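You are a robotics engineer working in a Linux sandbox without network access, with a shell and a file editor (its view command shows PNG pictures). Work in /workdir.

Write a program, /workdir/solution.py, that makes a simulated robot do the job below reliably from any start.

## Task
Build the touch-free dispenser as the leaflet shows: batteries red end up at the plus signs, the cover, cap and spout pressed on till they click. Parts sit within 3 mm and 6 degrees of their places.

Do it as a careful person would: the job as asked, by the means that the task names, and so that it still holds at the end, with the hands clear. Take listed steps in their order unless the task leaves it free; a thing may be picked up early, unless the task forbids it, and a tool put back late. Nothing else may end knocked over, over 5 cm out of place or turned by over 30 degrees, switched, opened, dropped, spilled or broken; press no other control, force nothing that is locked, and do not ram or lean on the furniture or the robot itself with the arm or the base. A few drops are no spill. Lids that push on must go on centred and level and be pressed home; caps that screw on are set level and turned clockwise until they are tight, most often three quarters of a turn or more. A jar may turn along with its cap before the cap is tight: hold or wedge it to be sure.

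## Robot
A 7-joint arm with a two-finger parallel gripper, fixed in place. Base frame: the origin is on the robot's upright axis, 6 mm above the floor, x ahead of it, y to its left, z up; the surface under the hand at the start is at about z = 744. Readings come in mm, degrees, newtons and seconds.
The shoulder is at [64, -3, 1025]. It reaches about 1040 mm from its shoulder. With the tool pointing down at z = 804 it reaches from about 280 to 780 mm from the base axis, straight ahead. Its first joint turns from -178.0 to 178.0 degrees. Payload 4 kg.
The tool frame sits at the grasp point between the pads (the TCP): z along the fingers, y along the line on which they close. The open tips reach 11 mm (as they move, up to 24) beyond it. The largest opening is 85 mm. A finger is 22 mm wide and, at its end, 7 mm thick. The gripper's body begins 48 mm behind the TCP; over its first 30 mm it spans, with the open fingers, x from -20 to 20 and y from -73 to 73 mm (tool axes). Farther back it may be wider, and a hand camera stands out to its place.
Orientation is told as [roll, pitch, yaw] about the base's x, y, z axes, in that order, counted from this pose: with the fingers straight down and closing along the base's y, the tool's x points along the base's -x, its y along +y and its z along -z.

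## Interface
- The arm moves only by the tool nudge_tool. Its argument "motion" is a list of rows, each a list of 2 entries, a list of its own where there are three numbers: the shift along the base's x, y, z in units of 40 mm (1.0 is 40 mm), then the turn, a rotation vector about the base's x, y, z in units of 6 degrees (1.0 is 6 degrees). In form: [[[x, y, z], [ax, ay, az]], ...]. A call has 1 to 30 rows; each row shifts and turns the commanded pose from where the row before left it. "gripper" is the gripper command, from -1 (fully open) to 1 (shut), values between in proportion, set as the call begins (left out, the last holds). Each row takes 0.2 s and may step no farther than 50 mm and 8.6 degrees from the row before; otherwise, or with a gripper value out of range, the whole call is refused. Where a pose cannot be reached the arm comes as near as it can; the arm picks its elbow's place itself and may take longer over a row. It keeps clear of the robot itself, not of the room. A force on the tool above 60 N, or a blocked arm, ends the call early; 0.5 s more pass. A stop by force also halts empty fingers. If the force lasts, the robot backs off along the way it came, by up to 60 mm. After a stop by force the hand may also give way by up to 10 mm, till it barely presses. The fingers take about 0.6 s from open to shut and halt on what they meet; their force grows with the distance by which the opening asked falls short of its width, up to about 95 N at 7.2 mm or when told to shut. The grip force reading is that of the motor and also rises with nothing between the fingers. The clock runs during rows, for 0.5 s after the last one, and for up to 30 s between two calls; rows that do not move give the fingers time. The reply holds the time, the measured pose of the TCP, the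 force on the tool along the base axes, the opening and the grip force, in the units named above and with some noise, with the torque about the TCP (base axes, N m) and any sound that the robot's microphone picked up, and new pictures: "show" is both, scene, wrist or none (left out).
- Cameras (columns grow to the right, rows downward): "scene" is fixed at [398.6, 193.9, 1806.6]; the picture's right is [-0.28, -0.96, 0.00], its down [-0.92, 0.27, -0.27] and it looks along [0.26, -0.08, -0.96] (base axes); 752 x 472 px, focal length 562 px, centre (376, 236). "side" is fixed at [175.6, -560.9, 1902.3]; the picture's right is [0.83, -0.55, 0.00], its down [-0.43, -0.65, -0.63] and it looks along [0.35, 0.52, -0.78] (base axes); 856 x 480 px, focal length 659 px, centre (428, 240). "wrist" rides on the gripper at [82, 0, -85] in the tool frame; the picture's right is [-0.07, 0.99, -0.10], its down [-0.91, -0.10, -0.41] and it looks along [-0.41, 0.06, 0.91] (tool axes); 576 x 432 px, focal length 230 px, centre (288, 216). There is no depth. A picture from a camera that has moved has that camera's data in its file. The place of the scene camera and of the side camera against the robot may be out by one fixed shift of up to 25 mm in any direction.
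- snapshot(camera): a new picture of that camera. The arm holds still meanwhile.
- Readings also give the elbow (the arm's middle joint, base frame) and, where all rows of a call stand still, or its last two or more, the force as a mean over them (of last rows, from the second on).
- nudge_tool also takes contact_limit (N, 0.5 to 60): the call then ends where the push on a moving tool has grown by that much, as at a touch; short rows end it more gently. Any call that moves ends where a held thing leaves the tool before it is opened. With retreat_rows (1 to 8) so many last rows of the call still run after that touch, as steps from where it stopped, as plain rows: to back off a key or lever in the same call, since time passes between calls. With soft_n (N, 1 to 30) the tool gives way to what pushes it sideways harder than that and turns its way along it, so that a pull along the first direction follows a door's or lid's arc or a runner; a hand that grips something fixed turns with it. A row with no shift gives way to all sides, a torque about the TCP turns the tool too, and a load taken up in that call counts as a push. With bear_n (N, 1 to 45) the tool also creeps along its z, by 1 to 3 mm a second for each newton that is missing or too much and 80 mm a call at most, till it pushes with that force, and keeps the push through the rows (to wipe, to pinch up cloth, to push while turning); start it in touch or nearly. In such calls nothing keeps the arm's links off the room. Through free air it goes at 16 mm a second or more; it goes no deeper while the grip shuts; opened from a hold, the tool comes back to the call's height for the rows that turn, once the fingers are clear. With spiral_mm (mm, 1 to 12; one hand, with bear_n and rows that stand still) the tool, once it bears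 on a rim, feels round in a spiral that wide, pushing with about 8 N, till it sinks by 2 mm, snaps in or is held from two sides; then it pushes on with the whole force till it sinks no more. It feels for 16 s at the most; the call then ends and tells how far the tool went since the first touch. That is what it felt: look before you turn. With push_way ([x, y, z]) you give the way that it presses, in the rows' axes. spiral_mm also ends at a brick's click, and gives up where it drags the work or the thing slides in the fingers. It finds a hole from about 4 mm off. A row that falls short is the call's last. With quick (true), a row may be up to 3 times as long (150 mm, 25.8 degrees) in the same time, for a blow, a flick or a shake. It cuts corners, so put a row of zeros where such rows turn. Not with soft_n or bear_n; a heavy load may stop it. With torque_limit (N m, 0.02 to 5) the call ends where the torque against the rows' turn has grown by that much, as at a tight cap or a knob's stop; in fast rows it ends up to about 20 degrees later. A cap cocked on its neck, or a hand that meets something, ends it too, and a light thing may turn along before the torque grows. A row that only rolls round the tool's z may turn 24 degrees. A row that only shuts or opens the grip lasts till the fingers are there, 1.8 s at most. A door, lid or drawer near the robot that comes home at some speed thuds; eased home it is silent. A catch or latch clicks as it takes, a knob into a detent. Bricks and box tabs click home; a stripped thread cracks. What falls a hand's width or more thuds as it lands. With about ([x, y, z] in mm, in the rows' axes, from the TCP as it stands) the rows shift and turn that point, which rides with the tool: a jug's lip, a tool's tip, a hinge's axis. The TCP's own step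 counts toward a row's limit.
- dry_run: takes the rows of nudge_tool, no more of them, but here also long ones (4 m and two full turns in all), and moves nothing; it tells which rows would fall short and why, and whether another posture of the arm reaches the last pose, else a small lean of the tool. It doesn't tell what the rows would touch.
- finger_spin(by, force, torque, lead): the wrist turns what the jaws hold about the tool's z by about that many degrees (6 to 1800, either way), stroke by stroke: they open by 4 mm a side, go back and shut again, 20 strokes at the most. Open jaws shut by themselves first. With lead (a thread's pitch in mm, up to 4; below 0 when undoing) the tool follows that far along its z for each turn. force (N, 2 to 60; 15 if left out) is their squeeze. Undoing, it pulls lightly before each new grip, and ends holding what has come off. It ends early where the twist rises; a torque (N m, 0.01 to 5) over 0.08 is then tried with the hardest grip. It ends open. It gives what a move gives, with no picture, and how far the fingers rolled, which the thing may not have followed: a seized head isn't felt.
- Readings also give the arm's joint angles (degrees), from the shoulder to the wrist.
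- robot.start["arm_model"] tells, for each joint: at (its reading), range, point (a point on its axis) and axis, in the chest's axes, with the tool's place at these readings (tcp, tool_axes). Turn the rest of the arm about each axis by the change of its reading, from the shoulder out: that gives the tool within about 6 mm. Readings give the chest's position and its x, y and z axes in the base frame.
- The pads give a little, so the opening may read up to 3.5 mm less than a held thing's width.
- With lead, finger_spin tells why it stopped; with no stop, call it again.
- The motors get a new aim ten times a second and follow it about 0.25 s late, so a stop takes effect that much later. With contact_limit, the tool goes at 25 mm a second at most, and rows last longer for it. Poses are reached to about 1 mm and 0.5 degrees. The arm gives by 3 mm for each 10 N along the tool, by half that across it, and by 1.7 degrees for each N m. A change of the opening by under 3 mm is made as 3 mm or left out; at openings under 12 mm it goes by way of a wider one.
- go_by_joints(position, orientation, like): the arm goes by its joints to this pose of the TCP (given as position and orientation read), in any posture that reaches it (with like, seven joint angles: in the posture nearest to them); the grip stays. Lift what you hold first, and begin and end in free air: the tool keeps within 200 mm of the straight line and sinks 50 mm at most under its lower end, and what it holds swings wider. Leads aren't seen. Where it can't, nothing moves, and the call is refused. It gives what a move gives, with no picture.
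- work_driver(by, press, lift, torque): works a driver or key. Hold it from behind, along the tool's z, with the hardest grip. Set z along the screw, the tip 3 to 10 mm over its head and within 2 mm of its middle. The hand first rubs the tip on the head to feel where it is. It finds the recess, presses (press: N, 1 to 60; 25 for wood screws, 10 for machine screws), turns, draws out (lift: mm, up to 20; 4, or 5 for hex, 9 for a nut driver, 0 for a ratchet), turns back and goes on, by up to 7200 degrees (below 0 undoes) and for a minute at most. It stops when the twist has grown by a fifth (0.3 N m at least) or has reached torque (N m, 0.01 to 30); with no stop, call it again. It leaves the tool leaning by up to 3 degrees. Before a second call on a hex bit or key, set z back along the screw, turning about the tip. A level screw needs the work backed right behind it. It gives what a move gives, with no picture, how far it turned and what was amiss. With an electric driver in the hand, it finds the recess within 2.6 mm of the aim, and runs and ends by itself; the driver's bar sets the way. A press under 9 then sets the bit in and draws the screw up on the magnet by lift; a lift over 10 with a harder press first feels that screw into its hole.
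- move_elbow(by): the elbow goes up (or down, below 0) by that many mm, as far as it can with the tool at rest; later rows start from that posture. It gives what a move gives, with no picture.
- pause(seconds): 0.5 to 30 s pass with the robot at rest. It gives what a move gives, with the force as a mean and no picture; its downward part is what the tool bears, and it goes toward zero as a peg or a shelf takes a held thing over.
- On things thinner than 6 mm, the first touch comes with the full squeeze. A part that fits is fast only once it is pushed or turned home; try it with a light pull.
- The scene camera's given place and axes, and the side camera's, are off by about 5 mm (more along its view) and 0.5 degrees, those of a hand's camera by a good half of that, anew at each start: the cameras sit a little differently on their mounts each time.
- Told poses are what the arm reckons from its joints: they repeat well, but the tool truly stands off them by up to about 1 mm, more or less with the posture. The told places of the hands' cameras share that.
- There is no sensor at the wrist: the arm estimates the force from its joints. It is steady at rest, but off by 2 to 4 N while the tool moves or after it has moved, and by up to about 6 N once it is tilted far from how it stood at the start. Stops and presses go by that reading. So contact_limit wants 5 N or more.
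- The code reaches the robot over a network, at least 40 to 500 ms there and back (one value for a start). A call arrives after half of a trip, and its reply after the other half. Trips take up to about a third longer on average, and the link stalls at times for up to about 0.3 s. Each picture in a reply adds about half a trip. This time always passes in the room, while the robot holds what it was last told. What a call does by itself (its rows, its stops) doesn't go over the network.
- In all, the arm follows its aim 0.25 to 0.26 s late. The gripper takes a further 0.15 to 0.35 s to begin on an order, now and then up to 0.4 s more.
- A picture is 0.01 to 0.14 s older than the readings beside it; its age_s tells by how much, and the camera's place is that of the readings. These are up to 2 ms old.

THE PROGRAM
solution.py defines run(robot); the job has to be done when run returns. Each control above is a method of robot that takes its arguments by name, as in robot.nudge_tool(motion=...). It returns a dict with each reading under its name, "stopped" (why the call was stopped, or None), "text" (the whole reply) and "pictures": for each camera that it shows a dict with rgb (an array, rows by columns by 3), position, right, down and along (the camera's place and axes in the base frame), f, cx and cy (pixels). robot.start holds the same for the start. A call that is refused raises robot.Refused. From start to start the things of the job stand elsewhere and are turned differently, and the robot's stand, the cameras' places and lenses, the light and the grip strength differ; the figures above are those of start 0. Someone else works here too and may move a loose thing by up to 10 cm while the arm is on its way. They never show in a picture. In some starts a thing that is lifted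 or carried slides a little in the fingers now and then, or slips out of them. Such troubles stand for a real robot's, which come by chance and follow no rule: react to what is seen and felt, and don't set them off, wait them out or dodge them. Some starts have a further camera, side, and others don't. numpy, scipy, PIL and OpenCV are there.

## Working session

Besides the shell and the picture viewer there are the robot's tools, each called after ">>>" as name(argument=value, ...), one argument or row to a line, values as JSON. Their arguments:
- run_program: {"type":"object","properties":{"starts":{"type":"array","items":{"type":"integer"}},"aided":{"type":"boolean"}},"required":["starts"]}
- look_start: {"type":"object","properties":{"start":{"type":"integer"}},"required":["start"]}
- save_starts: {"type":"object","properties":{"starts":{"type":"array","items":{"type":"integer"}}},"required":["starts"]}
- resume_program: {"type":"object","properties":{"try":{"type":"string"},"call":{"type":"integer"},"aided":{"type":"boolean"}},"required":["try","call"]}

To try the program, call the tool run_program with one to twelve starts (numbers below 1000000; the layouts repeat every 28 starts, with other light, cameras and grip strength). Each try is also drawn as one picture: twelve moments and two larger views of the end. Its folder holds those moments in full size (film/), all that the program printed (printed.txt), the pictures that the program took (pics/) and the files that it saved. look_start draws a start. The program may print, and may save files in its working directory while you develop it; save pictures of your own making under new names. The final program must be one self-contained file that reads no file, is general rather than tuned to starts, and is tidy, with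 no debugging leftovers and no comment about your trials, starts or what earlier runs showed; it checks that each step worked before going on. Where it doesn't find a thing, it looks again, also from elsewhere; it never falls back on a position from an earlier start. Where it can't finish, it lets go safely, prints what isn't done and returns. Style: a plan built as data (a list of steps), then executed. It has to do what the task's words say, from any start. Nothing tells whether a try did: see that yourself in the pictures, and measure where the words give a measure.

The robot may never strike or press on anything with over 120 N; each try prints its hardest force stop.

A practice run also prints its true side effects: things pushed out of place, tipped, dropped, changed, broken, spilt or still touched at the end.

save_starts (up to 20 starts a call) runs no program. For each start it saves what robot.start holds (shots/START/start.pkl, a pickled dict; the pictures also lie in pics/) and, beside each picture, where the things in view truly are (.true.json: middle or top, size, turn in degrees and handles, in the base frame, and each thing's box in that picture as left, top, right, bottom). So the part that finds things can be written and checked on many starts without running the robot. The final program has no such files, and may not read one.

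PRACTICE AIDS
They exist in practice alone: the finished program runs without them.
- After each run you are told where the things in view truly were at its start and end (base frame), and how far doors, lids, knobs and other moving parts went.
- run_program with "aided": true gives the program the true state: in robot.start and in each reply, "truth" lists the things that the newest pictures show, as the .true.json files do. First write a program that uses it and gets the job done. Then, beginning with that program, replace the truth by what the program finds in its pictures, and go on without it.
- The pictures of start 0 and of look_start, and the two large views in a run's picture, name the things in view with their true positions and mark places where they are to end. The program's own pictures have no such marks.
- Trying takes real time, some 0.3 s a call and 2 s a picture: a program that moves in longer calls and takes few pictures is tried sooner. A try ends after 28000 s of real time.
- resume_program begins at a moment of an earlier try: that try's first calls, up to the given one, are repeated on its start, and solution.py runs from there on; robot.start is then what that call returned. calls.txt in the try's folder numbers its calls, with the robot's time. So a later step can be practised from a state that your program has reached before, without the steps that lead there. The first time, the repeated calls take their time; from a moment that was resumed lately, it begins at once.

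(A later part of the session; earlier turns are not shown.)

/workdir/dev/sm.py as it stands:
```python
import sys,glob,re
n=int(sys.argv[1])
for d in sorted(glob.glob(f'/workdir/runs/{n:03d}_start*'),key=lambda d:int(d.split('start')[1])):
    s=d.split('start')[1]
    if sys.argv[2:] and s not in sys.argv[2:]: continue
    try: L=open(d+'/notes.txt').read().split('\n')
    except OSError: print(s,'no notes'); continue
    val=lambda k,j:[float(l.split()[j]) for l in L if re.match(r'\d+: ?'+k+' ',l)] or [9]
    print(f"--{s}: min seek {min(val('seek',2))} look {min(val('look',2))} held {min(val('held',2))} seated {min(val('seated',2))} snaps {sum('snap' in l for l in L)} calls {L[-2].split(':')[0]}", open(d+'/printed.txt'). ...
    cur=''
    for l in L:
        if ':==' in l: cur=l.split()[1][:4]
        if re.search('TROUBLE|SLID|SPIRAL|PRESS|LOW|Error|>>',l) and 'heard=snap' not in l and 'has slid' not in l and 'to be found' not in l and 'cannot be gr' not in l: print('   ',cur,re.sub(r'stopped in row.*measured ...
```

>>> run_program(
  starts=[112,113,114,115,116,117,118,119,120,121,122,123],
)

```text
start 112: the program ran to its end; ended at 689 s after 306 calls; force stops 0; side effects: none; picture: runs/031_start112/film.png
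truly, at the start (base frame, mm): dispenser base middle [639.0, -77.0, 775.0], turned -158.0 degrees; battery middle [637.0, 294.0, 775.0], turned 54.0 degrees; battery middle [627.0, 260.0, 775.0], turned 5.0 degrees; battery middle [618.0, 226.0, 775.0], turned 36.0 degrees; battery middle [609.0, 191.0, 775.0], turned 179.0 degrees; drip grille middle [762.0, 170.0, 758.0], turned 138.0 degrees; pump cartridge middle [653.0, 169.0, 787.0], turned -22.0 degrees; soap tank middle [787.0, 248.0, 800.0], turned -46.0 degrees; tank strainer middle [576.0, 154.0, 769.0], turned -114.0 degrees; battery cover middle [688.0, 224.0, 756.0], turned 156.0 degrees; tank cap middle [651.0, 112.0, 763.0], turned 38.0 degrees; dispenser spout middle [744.0, 92.0, 784.0], turned -105.0 degrees; bottle cap middle [594.0, -373.0, 826.0], turned -141.0 degrees; jar lid middle [578.0, -241.0, 774.0], turned 5.0 degrees; travel jar middle [578.0, -241.0, 760.0], turned 5.0 degrees; medium travel bottle middle [594.0, -373.0, 787.0], turned -141.0 degrees
truly, at the end (base frame, mm): dispenser base middle [640.0, -77.0, 775.0], turned -158.0 degrees; battery middle [648.0, -172.0, 790.0], turned 76.0 degrees; battery middle [683.0, -158.0, 790.0], turned 27.0 degrees; battery middle [666.0, -165.0, 790.0], turned 118.0 degrees; battery middle [700.0, -151.0, 790.0], turned -98.0 degrees; drip grille middle [613.0, -9.0, 760.0], turned 22.0 degrees; pump cartridge middle [634.0, -64.0, 806.0], turned -158.0 degrees; soap tank middle [656.0, -115.0, 832.0], turned -158.0 degrees; tank strainer middle [655.0, -116.0, 873.0], turned -32.0 degrees; battery cover middle [674.0, -161.0, 813.0], turned -158.0 degrees; tank cap middle [656.0, -115.0, 883.0], turned 15.0 degrees; dispenser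 spout middle [624.0, -38.0, 867.0], turned -159.0 degrees; dispenser parts tray middle [701.0, 190.0, 758.0], turned -105.0 degrees
truly, parts that move: white spray button slides from 0 (shut) to 5 (open) mm: -0 at the start, -0 to -0 on the way, -0 at the end; blue spray button slides from 0 (shut) to 5 (open) mm: -0 at the start, -0 to -0 on the way, -0 at the end
The dispenser is built.

start 113: the program ran to its end; ended at 767 s after 347 calls; force stops 0; side effects: none; picture: runs/031_start113/film.png
truly, at the start (base frame, mm): dispenser base middle [627.0, -96.0, 782.0], turned -75.0 degrees; battery middle [629.0, 256.0, 782.0], turned -12.0 degrees; battery middle [596.0, 236.0, 782.0], turned -89.0 degrees; battery middle [613.0, 188.0, 782.0], turned 71.0 degrees; battery middle [605.0, 153.0, 782.0], turned 100.0 degrees; drip grille middle [747.0, 118.0, 765.0], turned -106.0 degrees; pump cartridge middle [664.0, 128.0, 794.0], turned -27.0 degrees; soap tank middle [797.0, 201.0, 807.0], turned -139.0 degrees; tank strainer middle [571.0, 100.0, 776.0], turned -178.0 degrees; battery cover middle [683.0, 203.0, 763.0], turned -96.0 degrees; tank cap middle [665.0, 70.0, 770.0], turned -111.0 degrees; dispenser spout middle [742.0, 59.0, 791.0], turned -103.0 degrees; dispenser parts tray middle [696.0, 155.0, 765.0], turned -103.0 degrees; white spray button middle [698.0, 329.0, 861.0], slid to -0.0 (shut 0.0, open 5.0); spray hood middle [698.0, 329.0, 857.0], turned 14.0 degrees; spray top middle [698.0, 329.0, 805.0], turned 14.0 degrees
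truly, at the end (base frame, mm): dispenser base middle [627.0, -96.0, 782.0], turned -75.0 degrees; battery middle [713.0, -63.0, 796.0], turned -86.0 degrees; battery middle [722.0, -98.0, 796.0], turned -163.0 degrees; battery middle [717.0, -81.0, 796.0], turned 52.0 degrees; battery middle [707.0, -45.0, 796.0], turned 70.0 degrees; drip grille middle [558.0, -114.0, 767.0], turned 105.0 degrees; pump cartridge middle [615.0, -100.0, 812.0], turned -74.0 degrees; soap tank middle [666.0, -86.0, 838.0], turned 106.0 degrees; tank strainer middle [667.0, -86.0, 879.0], turned 138.0 degrees; battery cover middle [715.0, -72.0, 819.0], turned 105.0 degrees; tank cap middle [666.0, -86.0, 889.0], turned 175.0 degrees; dispenser spout middle [588.0, -107.0, 873.0], turned -74.0 degrees; dispenser parts tray middle [696.0, 155.0, 765.0], turned -103.0 degrees; white spray button middle [698.0, 329.0, 861.0], slid to -0.0 (shut 0.0, open 5.0); spray hood middle [698.0, 329.0, 857.0], turned 14.0 degrees; spray top middle [698.0, 329.0, 805.0], turned 14.0 degrees
truly, parts that move: white spray button slides from 0 (shut) to 5 (open) mm: -0 at the start, -0 to -0 on the way, -0 at the end; blue spray button slides from 0 (shut) to 5 (open) mm: -0 at the start, -0 to -0 on the way, -0 at the end
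battery 3: the battery has swung in the fingers
battery 3: something near the battery is not where it was
tank: the tank is not where it was
The dispenser is built.

start 114: the program ran to its end; ended at 735 s after 346 calls; force stops 0; side effects: none; picture: runs/031_start114/film.png
truly, at the start (base frame, mm): dispenser base middle [656.0, 0.0, 776.0], turned 45.0 degrees; battery middle [566.0, 338.0, 776.0], turned 170.0 degrees; battery middle [553.0, 300.0, 776.0], turned 145.0 degrees; battery middle [584.0, 274.0, 776.0], turned -7.0 degrees; battery middle [567.0, 241.0, 776.0], turned -117.0 degrees; drip grille middle [743.0, 290.0, 760.0], turned -161.0 degrees; pump cartridge middle [645.0, 247.0, 787.0], turned 177.0 degrees; soap tank middle [707.0, 360.0, 800.0], turned -48.0 degrees; tank strainer middle [588.0, 192.0, 771.0], turned 132.0 degrees; battery cover middle [637.0, 301.0, 758.0], turned -11.0 degrees; tank cap middle [665.0, 198.0, 764.0], turned -163.0 degrees; dispenser spout middle [749.0, 226.0, 785.0], turned -75.0 degrees; dispenser parts tray middle [667.0, 285.0, 760.0], turned -75.0 degrees
truly, at the end (base frame, mm): dispenser base middle [656.0, 0.0, 776.0], turned 45.0 degrees; battery middle [590.0, 55.0, 790.0], turned -146.0 degrees; battery middle [614.0, 81.0, 790.0], turned -170.0 degrees; battery middle [601.0, 68.0, 790.0], turned 72.0 degrees; battery middle [577.0, 43.0, 790.0], turned -148.0 degrees; drip grille middle [704.0, -48.0, 762.0], turned -135.0 degrees; pump cartridge middle [665.0, -8.0, 805.0], turned 46.0 degrees; soap tank middle [629.0, 28.0, 829.0], turned -136.0 degrees; tank strainer middle [629.0, 29.0, 868.0], turned 100.0 degrees; battery cover middle [595.0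, 61.0, 812.0], turned 45.0 degrees; tank cap middle [629.0, 28.0, 878.0], turned 31.0 degrees; dispenser spout middle [683.0, -27.0, 862.0], turned 45.0 degrees; dispenser parts tray middle [667.0, 285.0, 760.0], turned -74.0 degrees
truly, parts that move: white spray button slides from 0 (shut) to 5 (open) mm: -0 at the start, -0 to -0 on the way, -0 at the end; blue spray button slides from 0 (shut) to 5 (open) mm: -0 at the start, -0 to -0 on the way, -0 at the end
battery 3: the battery has swung in the fingers
grille: something near the grille is not where it was
The dispenser is built.

start 115: the program ran to its end; ended at 656 s after 321 calls; force stops 0; side effects: none; picture: runs/031_start115/film.png
truly, at the start (base frame, mm): dispenser base middle [156.0, -599.0, 784.0], turned -130.0 degrees; battery middle [467.0, -416.0, 784.0], turned 116.0 degrees; battery middle [429.0, -455.0, 784.0], turned -32.0 degrees; battery middle [405.0, -477.0, 784.0], turned -89.0 degrees; battery middle [381.0, -498.0, 784.0], turned -157.0 degrees; drip grille middle [465.0, -593.0, 768.0], turned -145.0 degrees; pump cartridge middle [420.0, -555.0, 795.0], turned -119.0 degrees; soap tank middle [542.0, -553.0, 807.0], turned 22.0 degrees; tank strainer middle [333.0, -522.0, 779.0], turned 24.0 degrees; battery cover middle [473.0, -488.0, 767.0], turned 35.0 degrees; tank cap middle [376.0, -591.0, 773.0], turned 161.0 degrees; dispenser spout middle [434.0, -642.0, 792.0], turned -139.0 degrees; white spray button middle [595.0, -444.0, 865.0], slid to -0.0 (shut 0.0, open 5.0); spray hood middle [595.0, -444.0, 862.0], turned -16.0 degrees; dispenser parts tray middle [450.0, -545.0, 769.0], turned -139.0 degrees; spray top middle [595.0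, -444.0, 809.0], turned -16.0 degrees
truly, at the end (base frame, mm): dispenser base middle [156.0, -600.0, 784.0], turned -130.0 degrees; battery middle [203.0, -673.0, 797.0], turned -14.0 degrees; battery middle [225.0, -647.0, 797.0], turned -161.0 degrees; battery middle [214.0, -661.0, 797.0], turned -70.0 degrees; battery middle [236.0, -635.0, 797.0], turned -167.0 degrees; drip grille middle [105.0, -557.0, 770.0], turned -130.0 degrees; pump cartridge middle [147.0, -593.0, 812.0], turned -130.0 degrees; soap tank middle [185.0, -624.0, 836.0], turned 50.0 degrees; tank strainer middle [186.0, -624.0, 873.0], turned -1.0 degrees; battery cover middle [220.0, -654.0, 819.0], turned -130.0 degrees; tank cap middle [185.0, -624.0, 883.0], turned 31.0 degrees; dispenser spout middle [127.0, -576.0, 868.0], turned -130.0 degrees; dispenser parts tray middle [450.0, -545.0, 769.0], turned -138.0 degrees; white spray button middle [595.0, -444.0, 865.0], slid to -0.0 (shut 0.0, open 5.0); spray hood middle [595.0, -444.0, 862.0], turned -16.0 degrees
truly, parts that move: white spray button slides from 0 (shut) to 5 (open) mm: -0 at the start, -0 to -0 on the way, -0 at the end; blue spray button slides from 0 (shut) to 5 (open) mm: -0 at the start, -0 to -0 on the way, -0 at the end
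The dispenser is built.

start 116: the program ran to its end; ended at 627 s after 302 calls; force stops 0; side effects: none; picture: runs/031_start116/film.png
truly, at the start (base frame, mm): dispenser base middle [625.0, -252.0, 776.0], turned -78.0 degrees; battery middle [657.0, 44.0, 776.0], turned -16.0 degrees; battery middle [659.0, 11.0, 776.0], turned 90.0 degrees; battery middle [661.0, -22.0, 776.0], turned -155.0 degrees; battery middle [664.0, -55.0, 776.0], turned -129.0 degrees; drip grille middle [815.0, -37.0, 760.0], turned -61.0 degrees; pump cartridge middle [704.0, -45.0, 787.0], turned -111.0 degrees; soap tank middle [792.0, 35.0, 799.0], turned 124.0 degrees; tank strainer middle [651.0, -115.0, 771.0], turned -2.0 degrees; battery cover middle [732.0, 22.0, 759.0], turned -58.0 degrees; tank cap middle [715.0, -110.0, 764.0], turned 27.0 degrees; dispenser spout middle [812.0, -100.0, 784.0], turned -86.0 degrees; dispenser parts tray middle [744.0, -28.0, 760.0], turned -86.0 degrees; white spray button middle [727.0, 155.0, 857.0], slid to -0.0 (shut 0.0, open 5.0); spray hood middle [727.0, 155.0, 853.0], turned 7.0 degrees; spray top middle [727.0, 155.0, 801.0], turned 7.0 degrees
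truly, at the end (base frame, mm): dispenser base middle [624.0, -251.0, 776.0], turned -78.0 degrees; battery middle [706.0, -224.0, 790.0], turned -110.0 degrees; battery middle [713.0, -259.0, 790.0], turned 58.0 degrees; battery middle [710.0, -242.0, 790.0], turned 117.0 degrees; battery middle [702.0, -208.0, 790.0], turned 153.0 degrees; drip grille middle [559.0, -266.0, 762.0], turned 103.0 degrees; pump cartridge middle [613.0, -254.0, 804.0], turned -78.0 degrees; soap tank middle [662.0, -243.0, 829.0], turned 102.0 degrees; tank strainer middle [663.0, -243.0, 867.0], turned -17.0 degrees; battery cover middle [707.0, -233.0, 811.0], turned -78.0 degrees; tank cap middle [662.0, -243.0, 876.0], turned -29.0 degrees; dispenser spout middle [588.0, -259.0, 861.0], turned -77.0 degrees; white spray button middle [727.0, 155.0, 857.0], slid to -0.0 (shut 0.0, open 5.0); spray hood middle [727.0, 155.0, 853.0], turned 7.0 degrees; spray top middle [727.0, 155.0, 801.0], turned 7.0 degrees; dispenser parts tray middle [744.0, -28.0, 760.0], turned -86.0 degrees
truly, parts that move: white spray button slides from 0 (shut) to 5 (open) mm: -0 at the start, -0 to -0 on the way, -0 at the end; blue spray button slides from 0 (shut) to 5 (open) mm: -0 at the start, -0 to -0 on the way, -0 at the end; soap pump slides from 0 (shut) to 11 (open) mm: -0 at the start, -0 to -0 on the way, -0 at the end
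battery 3: the battery has swung in the fingers
cap: the cap has swung in the fingers
The dispenser is built.

start 117: the program ran to its end; ended at 851 s after 330 calls; force stops 0; side effects: none; picture: runs/031_start117/film.png
truly, at the start (base frame, mm): dispenser base middle [670.0, 39.0, 769.0], turned -17.0 degrees; battery middle [574.0, 384.0, 769.0], turned -24.0 degrees; battery middle [571.0, 351.0, 769.0], turned 125.0 degrees; battery middle [567.0, 318.0, 769.0], turned 92.0 degrees; battery middle [564.0, 285.0, 769.0], turned -105.0 degrees; drip grille middle [717.0, 285.0, 753.0], turned -108.0 degrees; pump cartridge middle [613.0, 282.0, 780.0], turned 168.0 degrees; soap tank middle [705.0, 357.0, 793.0], turned 179.0 degrees; tank strainer middle [541.0, 250.0, 764.0], turned 146.0 degrees; battery cover middle [610.0, 350.0, 752.0], turned 84.0 degrees; tank cap middle [605.0, 218.0, 758.0], turned -147.0 degrees; dispenser spout middle [702.0, 214.0, 778.0], turned -96.0 degrees
truly, at the end (base frame, mm): dispenser base middle [670.0, 39.0, 769.0], turned -16.0 degrees; battery middle [720.0, 113.0, 783.0], turned -41.0 degrees; battery middle [686.0, 122.0, 783.0], turned 108.0 degrees; battery middle [703.0, 118.0, 783.0], turned 135.0 degrees; battery middle [670.0, 128.0, 783.0], turned -122.0 degrees; drip grille middle [652.0, -25.0, 755.0], turned -17.0 degrees; pump cartridge middle [667.0, 28.0, 798.0], turned -17.0 degrees; soap tank middle [682.0, 76.0, 822.0], turned 163.0 degrees; tank strainer middle [681.0, 75.0, 860.0], turned 130.0 degrees; battery cover middle [694.0, 120.0, 804.0], turned 164.0 degrees; tank cap middle [682.0, 76.0, 869.0], turned 1.0 degrees; dispenser spout middle [660.0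, 3.0, 854.0], turned -17.0 degrees; dispenser parts tray middle [647.0, 298.0, 754.0], turned -96.0 degrees
truly, parts that move: white spray button slides from 0 (shut) to 5 (open) mm: -0 at the start, -0 to -0 on the way, -0 at the end; blue spray button slides from 0 (shut) to 5 (open) mm: -0 at the start, -0 to -0 on the way, -0 at the end
The dispenser is built.

start 118: the program ran to its end; ended at 878 s after 274 calls; force stops 0; side effects: none; picture: runs/031_start118/film.png
truly, at the start (base frame, mm): dispenser base middle [657.0, 24.0, 772.0], turned 23.0 degrees; battery middle [558.0, 390.0, 773.0], turned -58.0 degrees; battery middle [562.0, 355.0, 773.0], turned -145.0 degrees; battery middle [566.0, 320.0, 773.0], turned 2.0 degrees; battery middle [571.0, 285.0, 773.0], turned 98.0 degrees; drip grille middle [712.0, 299.0, 755.0], turned -160.0 degrees; pump cartridge middle [612.0, 272.0, 784.0], turned 61.0 degrees; soap tank middle [700.0, 384.0, 798.0], turned -45.0 degrees; tank strainer middle [554.0, 230.0, 767.0], turned 7.0 degrees; battery cover middle [611.0, 376.0, 754.0], turned 87.0 degrees; tank cap middle [631.0, 221.0, 760.0], turned 10.0 degrees; dispenser spout middle [732.0, 244.0, 782.0], turned -83.0 degrees; dispenser parts tray middle [655.0, 318.0, 756.0], turned -83.0 degrees; white spray button middle [663.0, 509.0, 852.0], slid to -0.0 (shut 0.0, open 5.0); spray hood middle [663.0, 509.0, 848.0], turned 19.0 degrees; spray top middle [663.0, 509.0, 795.0], turned 19.0 degrees
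truly, at the end (base frame, mm): dispenser base middle [657.0, 23.0, 772.0], turned 23.0 degrees; battery middle [646.0, 118.0, 787.0], turned -35.0 degrees; battery middle [612.0, 103.0, 787.0], turned -121.0 degrees; battery middle [629.0, 111.0, 787.0], turned 85.0 degrees; battery middle [595.0, 96.0, 787.0], turned 77.0 degrees; drip grille middle [685.0, -42.0, 757.0], turned -157.0 degrees; pump cartridge middle [662.0, 11.0, 803.0], turned 23.0 degrees; soap tank middle [634.0, 76.0, 832.0], turned -157.0 degrees; tank strainer middle [554.0, 230.0, 767.0], turned 7.0 degrees; battery cover middle [621.0, 107.0, 810.0], turned -157.0 degrees; tank cap middle [631.0, 222.0, 760.0], turned 10.0 degrees; dispenser spout middle [731.0, 244.0, 781.0], turned -83.0 degrees; dispenser parts tray middle [655.0, 318.0, 756.0], turned -83.0 degrees
truly, parts that move: white spray button slides from 0 (shut) to 5 (open) mm: -0 at the start, -0 to -0 on the way, -0 at the end; blue spray button slides from 0 (shut) to 5 (open) mm: -0 at the start, -0 to -0 on the way, -0 at the end
tank: the tank is not in its place
tank: no tank is to be found
Not done: tank, strainer, cap, spout

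start 119: the program ran to its end; ended at 584 s after 291 calls; force stops 0; side effects: none; picture: runs/031_start119/film.png
truly, at the start (base frame, mm): dispenser base middle [627.0, 144.0, 772.0], turned -27.0 degrees; battery middle [478.0, 467.0, 773.0], turned -166.0 degrees; battery middle [487.0, 433.0, 773.0], turned -23.0 degrees; battery middle [496.0, 399.0, 773.0], turned -106.0 degrees; battery middle [482.0, 364.0, 773.0], turned 164.0 degrees; drip grille middle [667.0, 410.0, 755.0], turned -149.0 degrees; pump cartridge middle [572.0, 381.0, 784.0], turned 121.0 degrees; soap tank middle [639.0, 509.0, 798.0], turned 117.0 degrees; tank strainer middle [518.0, 329.0, 767.0], turned -95.0 degrees; battery cover middle [560.0, 443.0, 754.0], turned -23.0 degrees; tank cap middle [573.0, 310.0, 760.0], turned -167.0 degrees; dispenser spout middle [670.0, 347.0, 782.0], turned -75.0 degrees; bottle cap middle [648.0, -149.0, 824.0], turned -41.0 degrees; jar lid middle [616.0, -33.0, 771.0], turned 2.0 degrees; travel jar middle [616.0, -33.0, 758.0], turned 2.0 degrees; medium travel bottle middle [648.0, -149.0, 785.0], turned -41.0 degrees
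truly, at the end (base frame, mm): dispenser base middle [627.0, 144.0, 772.0], turned -27.0 degrees; battery middle [692.0, 212.0, 787.0], turned 167.0 degrees; battery middle [660.0, 229.0, 787.0], turned -50.0 degrees; battery middle [643.0, 238.0, 787.0], turned -133.0 degrees; battery middle [676.0, 221.0, 787.0], turned -177.0 degrees; drip grille middle [594.0, 80.0, 757.0], turned 152.0 degrees; pump cartridge middle [621.0, 133.0, 803.0], turned -26.0 degrees; soap tank middle [646.0, 181.0, 829.0], turned 153.0 degrees; tank strainer middle [645.0, 181.0, 869.0], turned -112.0 degrees; battery cover middle [668.0, 225.0, 810.0], turned -27.0 degrees; tank cap middle [646.0, 181.0, 880.0], turned 152.0 degrees; dispenser spout middle [608.0, 108.0, 864.0], turned -27.0 degrees; dispenser parts tray middle [584.0, 410.0, 756.0], turned -75.0 degrees
truly, parts that move: white spray button slides from 0 (shut) to 5 (open) mm: -0 at the start, -0 to -0 on the way, -0 at the end; blue spray button slides from 0 (shut) to 5 (open) mm: -0 at the start, -0 to -0 on the way, -0 at the end
The dispenser is built.

start 120: the program ran to its end; ended at 643 s after 310 calls; force stops 0; side effects: none; picture: runs/031_start120/film.png
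truly, at the start (base frame, mm): dispenser base middle [45.0, -546.0, 781.0], turned 162.0 degrees; battery middle [293.0, -534.0, 781.0], turned -15.0 degrees; battery middle [271.0, -570.0, 781.0], turned -91.0 degrees; battery middle [239.0, -585.0, 781.0], turned 154.0 degrees; battery middle [206.0, -599.0, 781.0], turned -166.0 degrees; drip grille middle [279.0, -755.0, 763.0], turned -33.0 degrees; pump cartridge middle [215.0, -646.0, 793.0], turned -90.0 degrees; soap tank middle [351.0, -696.0, 806.0], turned -44.0 degrees; tank strainer middle [146.0, -631.0, 775.0], turned -120.0 degrees; battery cover middle [288.0, -633.0, 762.0], turned 44.0 degrees; tank cap middle [167.0, -690.0, 768.0], turned 86.0 degrees; dispenser spout middle [213.0, -768.0, 790.0], turned -156.0 degrees; dispenser parts tray middle [263.0, -672.0, 764.0], turned -156.0 degrees; jar lid middle [-173.0, -568.0, 779.0], turned -96.0 degrees; travel jar middle [-173.0, -568.0, 766.0], turned -96.0 degrees; sponge middle [-191.0, -648.0, 766.0]
truly, at the end (base frame, mm): dispenser base middle [45.0, -546.0, 781.0], turned 162.0 degrees; battery middle [-12.0, -625.0, 796.0], turned -34.0 degrees; battery middle [25.0, -637.0, 796.0], turned -110.0 degrees; battery middle [42.0, -642.0, 796.0], turned -69.0 degrees; battery middle [6.0, -630.0, 796.0], turned -49.0 degrees; drip grille middle [68.0, -477.0, 765.0], turned 161.0 degrees; pump cartridge middle [48.0, -534.0, 812.0], turned 162.0 degrees; soap tank middle [32.0, -586.0, 838.0], turned 162.0 degrees; tank strainer middle [31.0, -586.0, 879.0], turned 42.0 degrees; battery cover middle [15.0, -633.0, 819.0], turned 162.0 degrees; tank cap middle [32.0, -586.0, 890.0], turned 172.0 degrees; dispenser spout middle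 [57.0, -507.0, 873.0], turned 162.0 degrees; jar lid middle [-173.0, -568.0, 779.0], turned -96.0 degrees
truly, parts that move: white spray button slides from 0 (shut) to 5 (open) mm: -0 at the start, -0 to -0 on the way, -0 at the end; blue spray button slides from 0 (shut) to 5 (open) mm: -0 at the start, -0 to -0 on the way, -0 at the end
battery 1: the battery has swung in the fingers
The dispenser is built.

start 121: the program ran to its end; ended at 670 s after 306 calls; force stops 0; side effects: none; picture: runs/031_start121/film.png
truly, at the start (base frame, mm): dispenser base middle [631.0, 199.0, 785.0], turned -65.0 degrees; battery middle [500.0, 504.0, 786.0], turned -64.0 degrees; battery middle [501.0, 469.0, 786.0], turned -35.0 degrees; battery middle [502.0, 435.0, 786.0], turned -130.0 degrees; battery middle [504.0, 400.0, 786.0], turned 126.0 degrees; drip grille middle [646.0, 408.0, 769.0], turned 40.0 degrees; pump cartridge middle [570.0, 398.0, 797.0], turned -85.0 degrees; soap tank middle [646.0, 491.0, 810.0], turned 118.0 degrees; tank strainer middle [505.0, 349.0, 780.0], turned 120.0 degrees; battery cover middle [565.0, 458.0, 767.0], turned -161.0 degrees; tank cap middle [574.0, 342.0, 774.0], turned 4.0 degrees; dispenser spout middle [658.0, 345.0, 795.0], turned -88.0 degrees; jar lid middle [571.0, -45.0, 785.0], turned -49.0 degrees; travel jar middle [571.0, -45.0, 772.0], turned -49.0 degrees; dosing cup middle [708.0, 115.0, 780.0], turned -44.0 degrees; dispenser parts tray middle [590.0, 425.0, 769.0], turned -88.0 degrees
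truly, at the end (base frame, mm): dispenser base middle [631.0, 199.0, 785.0], turned -65.0 degrees; battery middle [724.0, 211.0, 800.0], turned -121.0 degrees; battery middle [709.0, 245.0, 800.0], turned -100.0 degrees; battery middle [716.0, 228.0, 800.0], turned 31.0 degrees; battery middle [701.0, 262.0, 800.0], turned 166.0 degrees; drip grille middle [567.0, 170.0, 771.0], turned 115.0 degrees; pump cartridge middle [620.0, 194.0, 816.0], turned -65.0 degrees; soap tank middle [668.0, 216.0, 841.0], turned 115.0 degrees; tank strainer middle [668.0, 216.0, 881.0], turned -66.0 degrees; battery cover middle [712.0, 237.0, 823.0], turned -65.0 degrees; tank cap middle [668.0, 216.0, 891.0], turned 164.0 degrees; dispenser spout middle [596.0, 183.0, 875.0], turned -66.0 degrees; dispenser parts tray middle [590.0, 424.0, 769.0], turned -88.0 degrees; jar lid middle [571.0, -45.0, 785.0], turned -49.0 degrees
truly, parts that move: blue spray button slides from 0 (shut) to 5 (open) mm: -0 at the start, -0 to -0 on the way, -0 at the end; white spray button slides from 0 (shut) to 5 (open) mm: -0 at the start, -0 to -0 on the way, -0 at the end
strainer: the strainer is not where it was
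The dispenser is built.

start 122: the program ran to its end; ended at 804 s after 323 calls; force stops 0; side effects: none; picture: runs/031_start122/film.png
truly, at the start (base frame, mm): dispenser base middle [503.0, 102.0, 781.0], turned -109.0 degrees; battery middle [557.0, 389.0, 782.0], turned 33.0 degrees; battery middle [533.0, 354.0, 782.0], turned -22.0 degrees; battery middle [555.0, 317.0, 782.0], turned 43.0 degrees; battery middle [554.0, 282.0, 782.0], turned -142.0 degrees; drip grille middle [716.0, 275.0, 764.0], turned -102.0 degrees; pump cartridge middle [614.0, 293.0, 793.0], turned 34.0 degrees; soap tank middle [713.0, 384.0, 807.0], turned 8.0 degrees; tank strainer middle [541.0, 228.0, 776.0], turned -136.0 degrees; battery cover middle [628.0, 372.0, 763.0], turned 170.0 degrees; tank cap middle [605.0, 217.0, 769.0], turned 1.0 degrees; dispenser spout middle [709.0, 217.0, 791.0], turned -91.0 degrees; dispenser parts tray middle [644.0, 303.0, 765.0], turned -91.0 degrees
truly, at the end (base frame, mm): dispenser base middle [506.0, 99.0, 781.0], turned -109.0 degrees; battery middle [596.0, 78.0, 796.0], turned 103.0 degrees; battery middle [584.0, 42.0, 796.0], turned 48.0 degrees; battery middle [590.0, 60.0, 796.0], turned 174.0 degrees; battery middle [602.0, 96.0, 796.0], turned -11.0 degrees; drip grille middle [437.0, 124.0, 766.0], turned -109.0 degrees; pump cartridge middle [494.0, 104.0, 812.0], turned -108.0 degrees; soap tank middle [545.0, 86.0, 838.0], turned 71.0 degrees; tank strainer middle [545.0, 86.0, 879.0], turned -4.0 degrees; battery cover middle [592.0, 69.0, 819.0], turned -109.0 degrees; tank cap middle [545.0, 86.0, 890.0], turned -49.0 degrees; dispenser spout middle [467.0, 113.0, 873.0],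 turned -109.0 degrees; dispenser parts tray middle [644.0, 303.0, 765.0], turned -91.0 degrees
truly, parts that move: white spray button slides from 0 (shut) to 5 (open) mm: -0 at the start, -0 to -0 on the way, -0 at the end; blue spray button slides from 0 (shut) to 5 (open) mm: -0 at the start, -0 to -0 on the way, -0 at the end
The dispenser is built.

start 123: the program ran to its end; ended at 677 s after 308 calls; force stops 0; side effects: none; picture: runs/031_start123/film.png
truly, at the start (base frame, mm): dispenser base middle [535.0, 59.0, 781.0], turned -51.0 degrees; battery middle [553.0, 427.0, 781.0], turned -174.0 degrees; battery middle [554.0, 396.0, 781.0], turned -49.0 degrees; battery middle [555.0, 364.0, 781.0], turned -23.0 degrees; battery middle [557.0, 332.0, 781.0], turned 7.0 degrees; drip grille middle [710.0, 348.0, 765.0], turned -63.0 degrees; pump cartridge middle [629.0, 322.0, 791.0], turned 75.0 degrees; soap tank middle [681.0, 407.0, 803.0], turned -143.0 degrees; tank strainer middle [543.0, 296.0, 776.0], turned -109.0 degrees; battery cover middle [593.0, 389.0, 764.0], turned 89.0 degrees; tank cap middle [614.0, 276.0, 770.0], turned 102.0 degrees; dispenser spout middle [698.0, 284.0, 789.0], turned -88.0 degrees; jar lid middle [596.0, -135.0, 783.0], turned 47.0 degrees; travel jar middle [596.0, -135.0, 770.0], turned 47.0 degrees; sponge middle [718.0, -37.0, 770.0]; bottle cap middle [620.0, -257.0, 835.0], turned -28.0 degrees
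truly, at the end (base frame, mm): dispenser base middle [535.0, 60.0, 781.0], turned -51.0 degrees; battery middle [614.0, 91.0, 794.0], turned 135.0 degrees; battery middle [594.0, 117.0, 794.0], turned -55.0 degrees; battery middle [605.0, 104.0, 794.0], turned -15.0 degrees; battery middle [583.0, 130.0, 794.0], turned -14.0 degrees; drip grille middle [485.0, 19.0, 767.0], turned -51.0 degrees; pump cartridge middle [527.0, 53.0, 808.0], turned -51.0 degrees; soap tank middle [565.0, 83.0, 831.0], turned 129.0 degrees; tank strainer middle [565.0, 82.0, 868.0], turned -130.0 degrees; battery cover middle [599.0, 111.0, 814.0], turned 129.0 degrees; tank cap middle [565.0, 83.0, 877.0], turned 52.0 degrees; dispenser spout middle [507.0, 38.0, 863.0], turned -52.0 degrees; dispenser parts tray middle [635.0, 356.0, 766.0], turned -88.0 degrees
truly, parts that move: white spray button slides from 0 (shut) to 5 (open) mm: -0 at the start, -0 to -0 on the way, -0 at the end; blue spray button slides from 0 (shut) to 5 (open) mm: -0 at the start, -0 to -0 on the way, -0 at the end; soap pump slides from 0 (shut) to 11 (open) mm: -0 at the start, -0 to -0 on the way, -0 at the end
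The dispenser is built.
```

```bash
cd /workdir && export OMP_NUM_THREADS=1 PYTHONPATH=$PYTHONPATH:dev; ls runs/031_start118; python dev/sm.py 31 | grep -- '^--'; grep -n '== tank' runs/031_start118/notes.txt; awk '/== tank/{f=1} f' runs/031_start118/notes.txt | cut -c1-170 | head -60
```

```text
calls.txt
film
film.png
kept.pkl
log.pkl
notes.txt
pics
printed.txt
solution.py
states.pkl
--112: min seek 0.85 look 0.81 held 0.72 seated 0.74 snaps 3 calls 306 The dispenser is built.
--113: min seek 0.86 look 0.06 held 0.71 seated 0.86 snaps 3 calls 347 The dispenser is built.
--114: min seek 0.77 look 0.83 held 0.58 seated 0.8 snaps 3 calls 346 The dispenser is built.
--115: min seek 0.78 look 0.8 held 0.77 seated 0.59 snaps 3 calls 321 The dispenser is built.
--116: min seek 0.76 look 0.55 held 0.6 seated 0.55 snaps 3 calls 302 The dispenser is built.
--117: min seek 0.59 look 0.77 held 0.57 seated 0.72 snaps 3 calls 330 The dispenser is built.
--118: min seek 0.12 look 0.82 held 0.24 seated 0.23 snaps 1 calls 274 Not done: tank, strainer, cap, spout
--119: min seek 0.81 look 0.81 held 0.68 seated 0.67 snaps 3 calls 291 The dispenser is built.
--120: min seek 0.84 look 0.77 held 0.31 seated 0.02 snaps 3 calls 310 The dispenser is built.
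--121: min seek 0.75 look 0.17 held 0.72 seated 0.61 snaps 3 calls 306 The dispenser is built.
--122: min seek 0.77 look 0.81 held 0.75 seated 0.56 snaps 3 calls 323 The dispenser is built.
--123: min seek 0.8 look 0.78 held 0.72 seated 0.68 snaps 3 calls 308 The dispenser is built.
129:186:== tank tank 1.40 True lean 12.73 w 57.93 t 407.60
186:== tank tank 1.40 True lean 12.73 w 57.93 t 407.60
189: look 0.87 [-0.07 0.02 0.02]  
192: look 0.86 [-0.02 -0.37 0.11]  
193: down [-0.16 -0.63 -0.12] False
194: grip 0.17 28.20 [-0.27 1.79 2.69]
195: lift [2.70 3.50 -0.40]
198: held 0.24 [-0.18 0.25 0.03] [0.15 0.02 0.01]  57.40
199: align [-0.36 -3.21] [-0.42 0.12 -0.32]
200: align [-0.42 0.84] [0.07 0.22 -0.10]
201: align [-0.41 0.94] [0.07 0.22 -0.00]
202: align [0.27 0.64] [0.21 0.17 0.02]
204: in 46.71 of 24.83 True [1.70 3.90 2.50] 1
205: SPIRAL 40.71 stopped in row 2: the held thing left the tool; the commanded pose is now the measured one [0.85 4.24 7.69] [-6.12 11.27]
208: seated 0.23 [-0.35 0.19 0.60] [0.21 0.19 -0.29]  False
214: seated 0.33 [0.54 0.23 0.40] [0.20 -0.15 -0.36]  False
214:TROUBLE the tank is not in its place
228:seek tank 0.45 
235:seek tank 0.37 
242:seek tank 0.33 
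242:EXAMINE tank [617.64 59.10 831.94] [30] 0.42  90.35 0.41
248:seek tank 0.45 
255:seek tank 0.35 
261:seek tank 0.40 
261:EXAMINE tank [609.86 52.55 840.54] [30] 0.23  102.93 0.40
267:seek tank 0.49 
273:seek tank 0.12 
273:TROUBLE no tank is to be found
274:cpu 361.62
```

View /workdir/runs/031_start118/film.png

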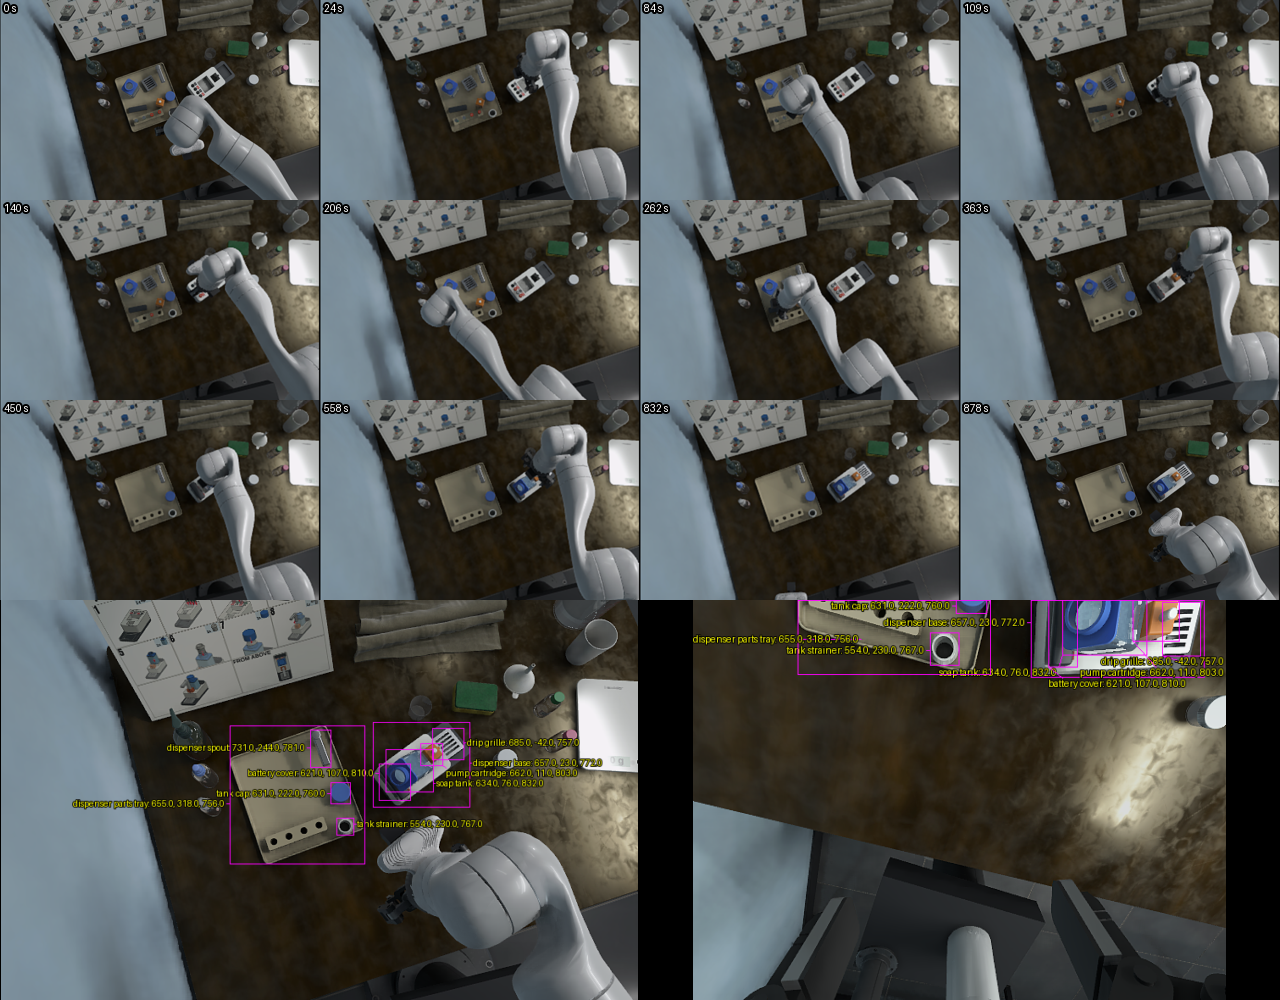

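```bash
cd /workdir && export OMP_NUM_THREADS=1 PYTHONPATH=$PYTHONPATH:dev; cat dev/kv.py; cat dev/lib3.py; cat src/35_find.py; python dev/kv.py 31 118:198,208,214; awk '/held 0.3|seated 0.0/' runs/031_start120/notes.txt
```

```text
from lib2 import *
# usage: kv.py run start:call,call,wCALL,kind ...
n=int(sys.argv[1]); ims=[]; big=False
for a in sys.argv[2:]:
    s,sel=a.split(':'); sel=sel.split(','); L=loadlog(n,s); K=pickle.load(open(rundir(n,s)+'/kept.pkl','rb'))
    for i,name,pose,k,m in K:
        if str(i) in sel or name[0] in sel:
            im=draw(wview(L[i],m),[Body(KINDS[name[0]].shape,pose,k)],size=380,crop=8,gamma=.7); cv2.putText(im,f'{s}:{i}',(5,20),0,.6,(0,255,255),2); ims.append(im)
    for x in sel:
        if x[0]=='w':
            big=True; im=np.ascontiguousarray(list(L[int(x[1:])]['pictures'].values())[0]['rgb'][...,::-1]); im=(255*(im/255)**.75).astype(np.uint8); cv2.putText(im,f'{s}:{x}',(5,20),0,.6,(0,255,255),2); ims.append(im)
mont(ims,min(len(ims),3 if big else 4),'v/kv.png')
import lib
from lib2 import *
_h=open('/workdir/dev/hooks.py').read(); exec(_h[_h.index('def restore'):_h.index('class _Spy')])
lib.note=lambda *a:None; lib.keep=lambda *a:None; lib.truth_error=lambda *a:''; lib.true_floor=lambda:0
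import re,functools
class Run:
    def __init__(s,n,st):
        s.dir=rundir(n,st); s.L=pickle.load(open(s.dir+'/log.pkl','rb')); s.S=pickle.load(open(s.dir+'/states.pkl','rb')); s.N=open(s.dir+'/notes.txt').read().split('\n'); s.start=s.reply(0)
    def reply(s,i):
        for p in s.L[i]['pictures'].values():
            if np.ndim(p['rgb'])<3: p['rgb']=cv2.imdecode(p['rgb'],1)
        return s.L[i]
    def bench(s,i):
        b=Bench(Arm(s)); s.steps=restore(b,s.S[i]); b.arm.read(s.L[i]); b.arm.aim=b.arm.pose; return b
    def view(s,i): return wview(s.reply(i),s.S[i]['mount'])
    def truth(s,i,kind,body):
        T=[t for t in s.L[i].get('truth',[]) if {'pump cartridge':'pump'}.get(t['name'],t['name'].split()[-1])==kind.name and 'bottle' not in t['name']]
        return min(T,key=lambda t:norm(t['centre']-middle_of(body)),default=None)
    def events(s,pat):
        kind=step=None
        for l in s.N:
            if ':==' in l: step,kind=re.search(r'== (.*) (\w+) [\d.]+ (True|False)',l).groups()[:2]
            if re.search(pat,l): yield int(l.split(':')[0]),KINDS.get(kind),step,l
def starts(n): return sorted(int(d.split('start')[1]) for d in glob.glob(f'/workdir/runs/{n:03d}_start*'))


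# ------------------------------------------------------------ finding things

Sighting = namedtuple("Sighting", "merit body")
HUES = {"red": (4, 16, 0.38), "orange": (24, 14, 0.52), "green": (135, 50, 0.15), "blue": (218, 22, 0.32)}


def likeness(rgb, paint):
    """How well each colour, from 0 to 1, passes for a paint."""
    hue, saturation, value = cv2.cvtColor(np.clip(rgb, 1, 255).reshape(-1, 1, 3), cv2.COLOR_RGB2HSV)[:, 0].T
    if paint == "dark":
        match = ramp(value, 150, 90) * ramp(saturation * value, 60, 35)
    elif paint == "pale":
        match = ramp(saturation, 0.45, 0.3)
    else:
        middle, span, vivid = HUES[paint]
        match = ramp(np.abs(wrap(hue - middle)), span * 1.5, span) * ramp(saturation, vivid * 0.65, vivid)
    return match.reshape(rgb.shape[:-1])


def paint_match(body, views, others=()):
    """How well the pictures show a body's colours where they should be."""
    matches = []
    for solid in (solid for solid in body.shape.solids if solid.paint):
        seen = []
        for view in views:
            eye = moved(inverse(body.pose), view.eye) / body.scale
            skin = solid.skin[solid.skin_normals @ unit(eye - solid.centre) > 0.25]
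            for other in (other for other in body.shape.solids if other is not solid):
                skin = skin[~other.hides(skin, eye, 0.8)]
            points = moved(body.pose, skin * body.scale)
            seen += list(view.colours(view.pixels(points[view.shows(points, others, margin=0.8)])))
        matches.append((likeness(np.array(seen), solid.paint).sum() + 3) / (len(seen) + 3) if len(seen) > 3 else None)
    return min((match for match in matches if match is not None), default=0.2 if matches else 1.0)


def merit(body, views, others=()):
    return support(body, views, others) * ramp(paint_match(body, views, others), -0.2, 0.7)


def level_grid(centre, cell, count):
    line = (np.arange(count) - count // 2) * cell
    return centre + np.dstack(list(np.meshgrid(line, line)) + [np.zeros((count, count))])


def bare_surface(view, points, mostly_bare):
    """Which points of a grid show neither an edge nor another colour than most of the given ones."""
    shown = view.shows(points.reshape(-1, 3), margin=3).reshape(points.shape[:2])
    image = cv2.GaussianBlur(np.log(view.colours(view.pixels(points)).clip(0) + 25), (0, 0), 1.5)
    slope = np.hypot(*(norm(cv2.Sobel(image, cv2.CV_32F, dx, 1 - dx, scale=0.125)) for dx in (1, 0)))
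    unlike = image - np.median(image[shown & mostly_bare], 0)
    return shown & (slope < 0.12) & (unlike.std(-1) < 0.085) & (np.abs(unlike.mean(-1)) < 0.55)


def plan_view(views, centre, cell, count, paint):
    """The pictures laid on a level plane: maps of their edges' direction and of a paint."""
    points = level_grid(centre, cell, count)
    total, seen = np.zeros((count, count, 3), np.float32), np.zeros((count, count, 1), np.float32)
    for view in views:
        sparse = points[::6, ::6]
        shown = view.shows(sparse.reshape(-1, 3)).reshape(sparse.shape[:2])
        shown = cv2.resize(shown.astype(np.float32), (count, count))[..., None]
        image = cv2.GaussianBlur(view.colours(view.pixels(points)), (0, 0), 0.7)
        gx, gy = (cv2.Sobel(image, cv2.CV_32F, dx, 1 - dx, scale=0.125) for dx in (1, 0))
        energy = (gx * gx + gy * gy).sum(-1) + 16.0
        colour = likeness(image, paint) if paint else 0 * energy
        total += shown * np.dstack([(gx * gx - gy * gy).sum(-1) / energy, 2 * (gx * gy).sum(-1) / energy, colour])
        seen += shown
    return total / (seen + 0.3)


def top_edges(body):
    """The edge samples that a body shows from above at its most telling height, and its paint there."""
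    edges = body.shape.edges_seen_from(moved(inverse(body.pose), middle_of(body) + (0, 0, 400)) / body.scale)
    points, directions = moved(body.pose, edges[:, :3] * body.scale), edges[:, 3:6] @ body.pose[:3, :3].T
    level = np.abs(points[:, None, 2] - points[:, 2]) < 2.5
    keep = level[(level @ edges[:, 12]).argmax()]
    paints = [body.shape.solids[int(number)].paint for number in edges[keep, 13] if number < len(body.shape.solids)]
    return points[keep], directions[keep], edges[keep, 12], max(paints, key=paints.count, default=None)


def likely_places(body, views, radius, sweep, cell, number):
    """The best matches of a body's top when slid by up to radius and turned through sweep degrees."""
    points, directions, lengths, paint = top_edges(body)
    pivot = (points.min(0) + points.max(0)) / 2
    extent = int(norm(points - pivot).max() / cell) + 2
    room = int(radius / cell)
    maps = plan_view(views, pivot, cell, 2 * (room + extent) + 1, paint)
    turns = int(np.radians(sweep) * extent / 2.5) + 1
    peaks = []
    for yaw in ((np.arange(turns) + 0.5) / turns - 0.5) * sweep:
        cells = np.rint(moved(turn(z=yaw), points - pivot)[:, :2] / cell).astype(np.int32) + extent
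        angles = 2 * np.radians(heading(directions) + yaw + 90)
        stencil = np.zeros((2 * extent + 1, 2 * extent + 1, 3), np.float32)
        cv2.fillConvexPoly(stencil, cv2.convexHull(cells), (0, 0, 1))
        stencil *= 0.5 / stencil.sum()
        np.add.at(stencil, (cells[:, 1], cells[:, 0]),
                  np.c_[np.cos(angles), np.sin(angles), 0 * angles] * lengths[:, None] / lengths.sum())
        scores = cv2.matchTemplate(maps, stencil, cv2.TM_CCORR)
        for _ in range(number):
            _, score, _, spot = cv2.minMaxLoc(scores)
            peaks.append((score, (np.array(spot) - room) * cell, yaw))
            cv2.circle(scores, spot, 5, -1, -1)
    best = []
    for score, slide, yaw in sorted(peaks, key=lambda peak: -peak[0]):
        if len(best) < number and all(norm(slide - other) > 6 * cell or abs(wrap(yaw - angle)) > 30
                                      for other, angle in best):
            best.append((slide, yaw))
    return [body._replace(pose=shift(*slide) @ about(pivot, turn(z=yaw)) @ body.pose) for slide, yaw in best]


def find(guesses, views, radius, sweep, spread, others=(), cell=1.0, number=5):
    """Sightings of a thing round the guessed bodies, the best first."""
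    sightings = []
    for guess in guesses:
        for body in likely_places(guess, views, radius, sweep, cell, number):
            body = fit_pose(body, views, spread, others, (4, 2.5, 1.5))
            sightings.append(Sighting(merit(body, views, others), body))
    return sorted(sightings, key=lambda sighting: -sighting.merit)


def explain(guess, views, others, frame, spread, mishaps):
    """The sighting that explains the pictures best: a body as guessed, within the spread, or after a mishap.

    A mishap is a shift and a turn in the frame, paired with the doubt that the evidence for it must outweigh.
    """
    body = fit_pose(guess, views, spread, others, (2.5, 1.5), frame)
    best = Sighting(merit(body, views, others), body)
    for change, doubt in mishaps:
        if best.merit < 0.95 - doubt:
            body = fit_pose(adjusted(guess, change, frame), views, np.where(change, 2.5, spread), others,
                            (4, 2.5, 1.5), frame)
            best = max(best, Sighting(merit(body, views, others) - doubt, body), key=lambda sighting: sighting.merit)
    return best


def find_held(guess, tool, gap, view):
    """A part between the pads, where it may have slid, swung or rolled."""
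    skin = moved(inverse(tool) @ guess.pose, np.vstack([solid.skin for solid in guess.shape.solids]) * guess.scale)
    contact = skin[np.argsort(Solid(22, gap, 0, -15, tip_reach(gap)).distance(skin).clip(0) - abs(skin[:, 1]))[:12]]
    down = unit(np.cross(tool[:3, 1], np.cross((0, 0, -1), tool[:3, 1])))
    pads = shift(*moved(tool, contact.mean(0) * (1, 0, 1)))
    pads[:3, :3] = np.c_[np.cross(tool[:3, 1], down), tool[:3, 1], down]
    mishaps = [((0, 0, slide, 0, swing, 0), 0.45 if swing else 0.1 + abs(slide) / 300)
               for swing in (0, -6, 6, -14, 14) for slide in np.arange(-7.5, 22, 3)]
    mishaps += [((aside, 0, 0, 0, 0, 0), 0.12) for aside in (-3, 3)]
    mishaps += [((0, 0, 0, 0, 0, roll), 0.08) for roll in (-4, 4, -9, 9)]
    return explain(guess, [view], (), pads, (0.2, 0.3, 0.5, 0.3, 0.3, 0.5), mishaps)


def find_leaning(guess, views, others):
    """Ever better sightings of a fallen part, which is tipped, slid and rolled in case it rests on something."""
    changes = [np.insert(np.full(5, 0.1), axis, size * sign) for sign in (-1, 1)
               for axis, sizes in enumerate([(5, 12)] * 3 + [(12, 30)] * 2 + [(12, 30, 90, 180)]) for size in sizes]
    best, before = Sighting(merit(guess, views, others), guess), -1.0
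    while best.merit > before + 0.02:
        yield best
        before, frame = best.merit, placed(best.body.pose, middle_of(best.body))
        best = explain(best.body, views, others, frame, (2,) * 6, [(change, 0.01) for change in changes])


def find_seated(seat, stroke, views, others, doubt):
    """A part in its seat, where it may stand proud, aside, turned or askew."""
    mouth = upright(*seat.pose[:2, 3], corners_of(seat)[:, 2].min() + stroke, heading(seat.pose[:, 0]))
    changes = [(0, 0, proud, *lean, 0) for lean in itertools.product((0, -5, 5), repeat=2)
               for proud in np.arange(0, stroke, 4) if proud > stroke - 15 or not any(lean)]
    if seat.shape is COVER:
        changes += [(*aside, 0, 0, 0, 0) for aside in itertools.product((0, -3, 3), (0, -2, 2))]
    mishaps = [(change, doubt + 0.05 * any(change[3:5])) for change in changes if any(change)]
    if seat.shape is SPOUT:
        mishaps += [((0, 0, 0, sag, 0, yaw), doubt - 0.08) for sag in (SAG, 0)
                    for yaw in sorted(range(-22, 23, 4), key=abs)]
    return explain(seat, views, others, mouth, (0.5, 0.5, 0.7, 1, 1, 1), sorted(mishaps, key=lambda mishap: mishap[1]))
210: held 0.31 [-0.03 -0.02 -0.34] [-0.04 0.04 -0.12]  59.10
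215: seated 0.02 [-0.43 0.87 5.41] [6.79 3.40 -0.01]  True
```

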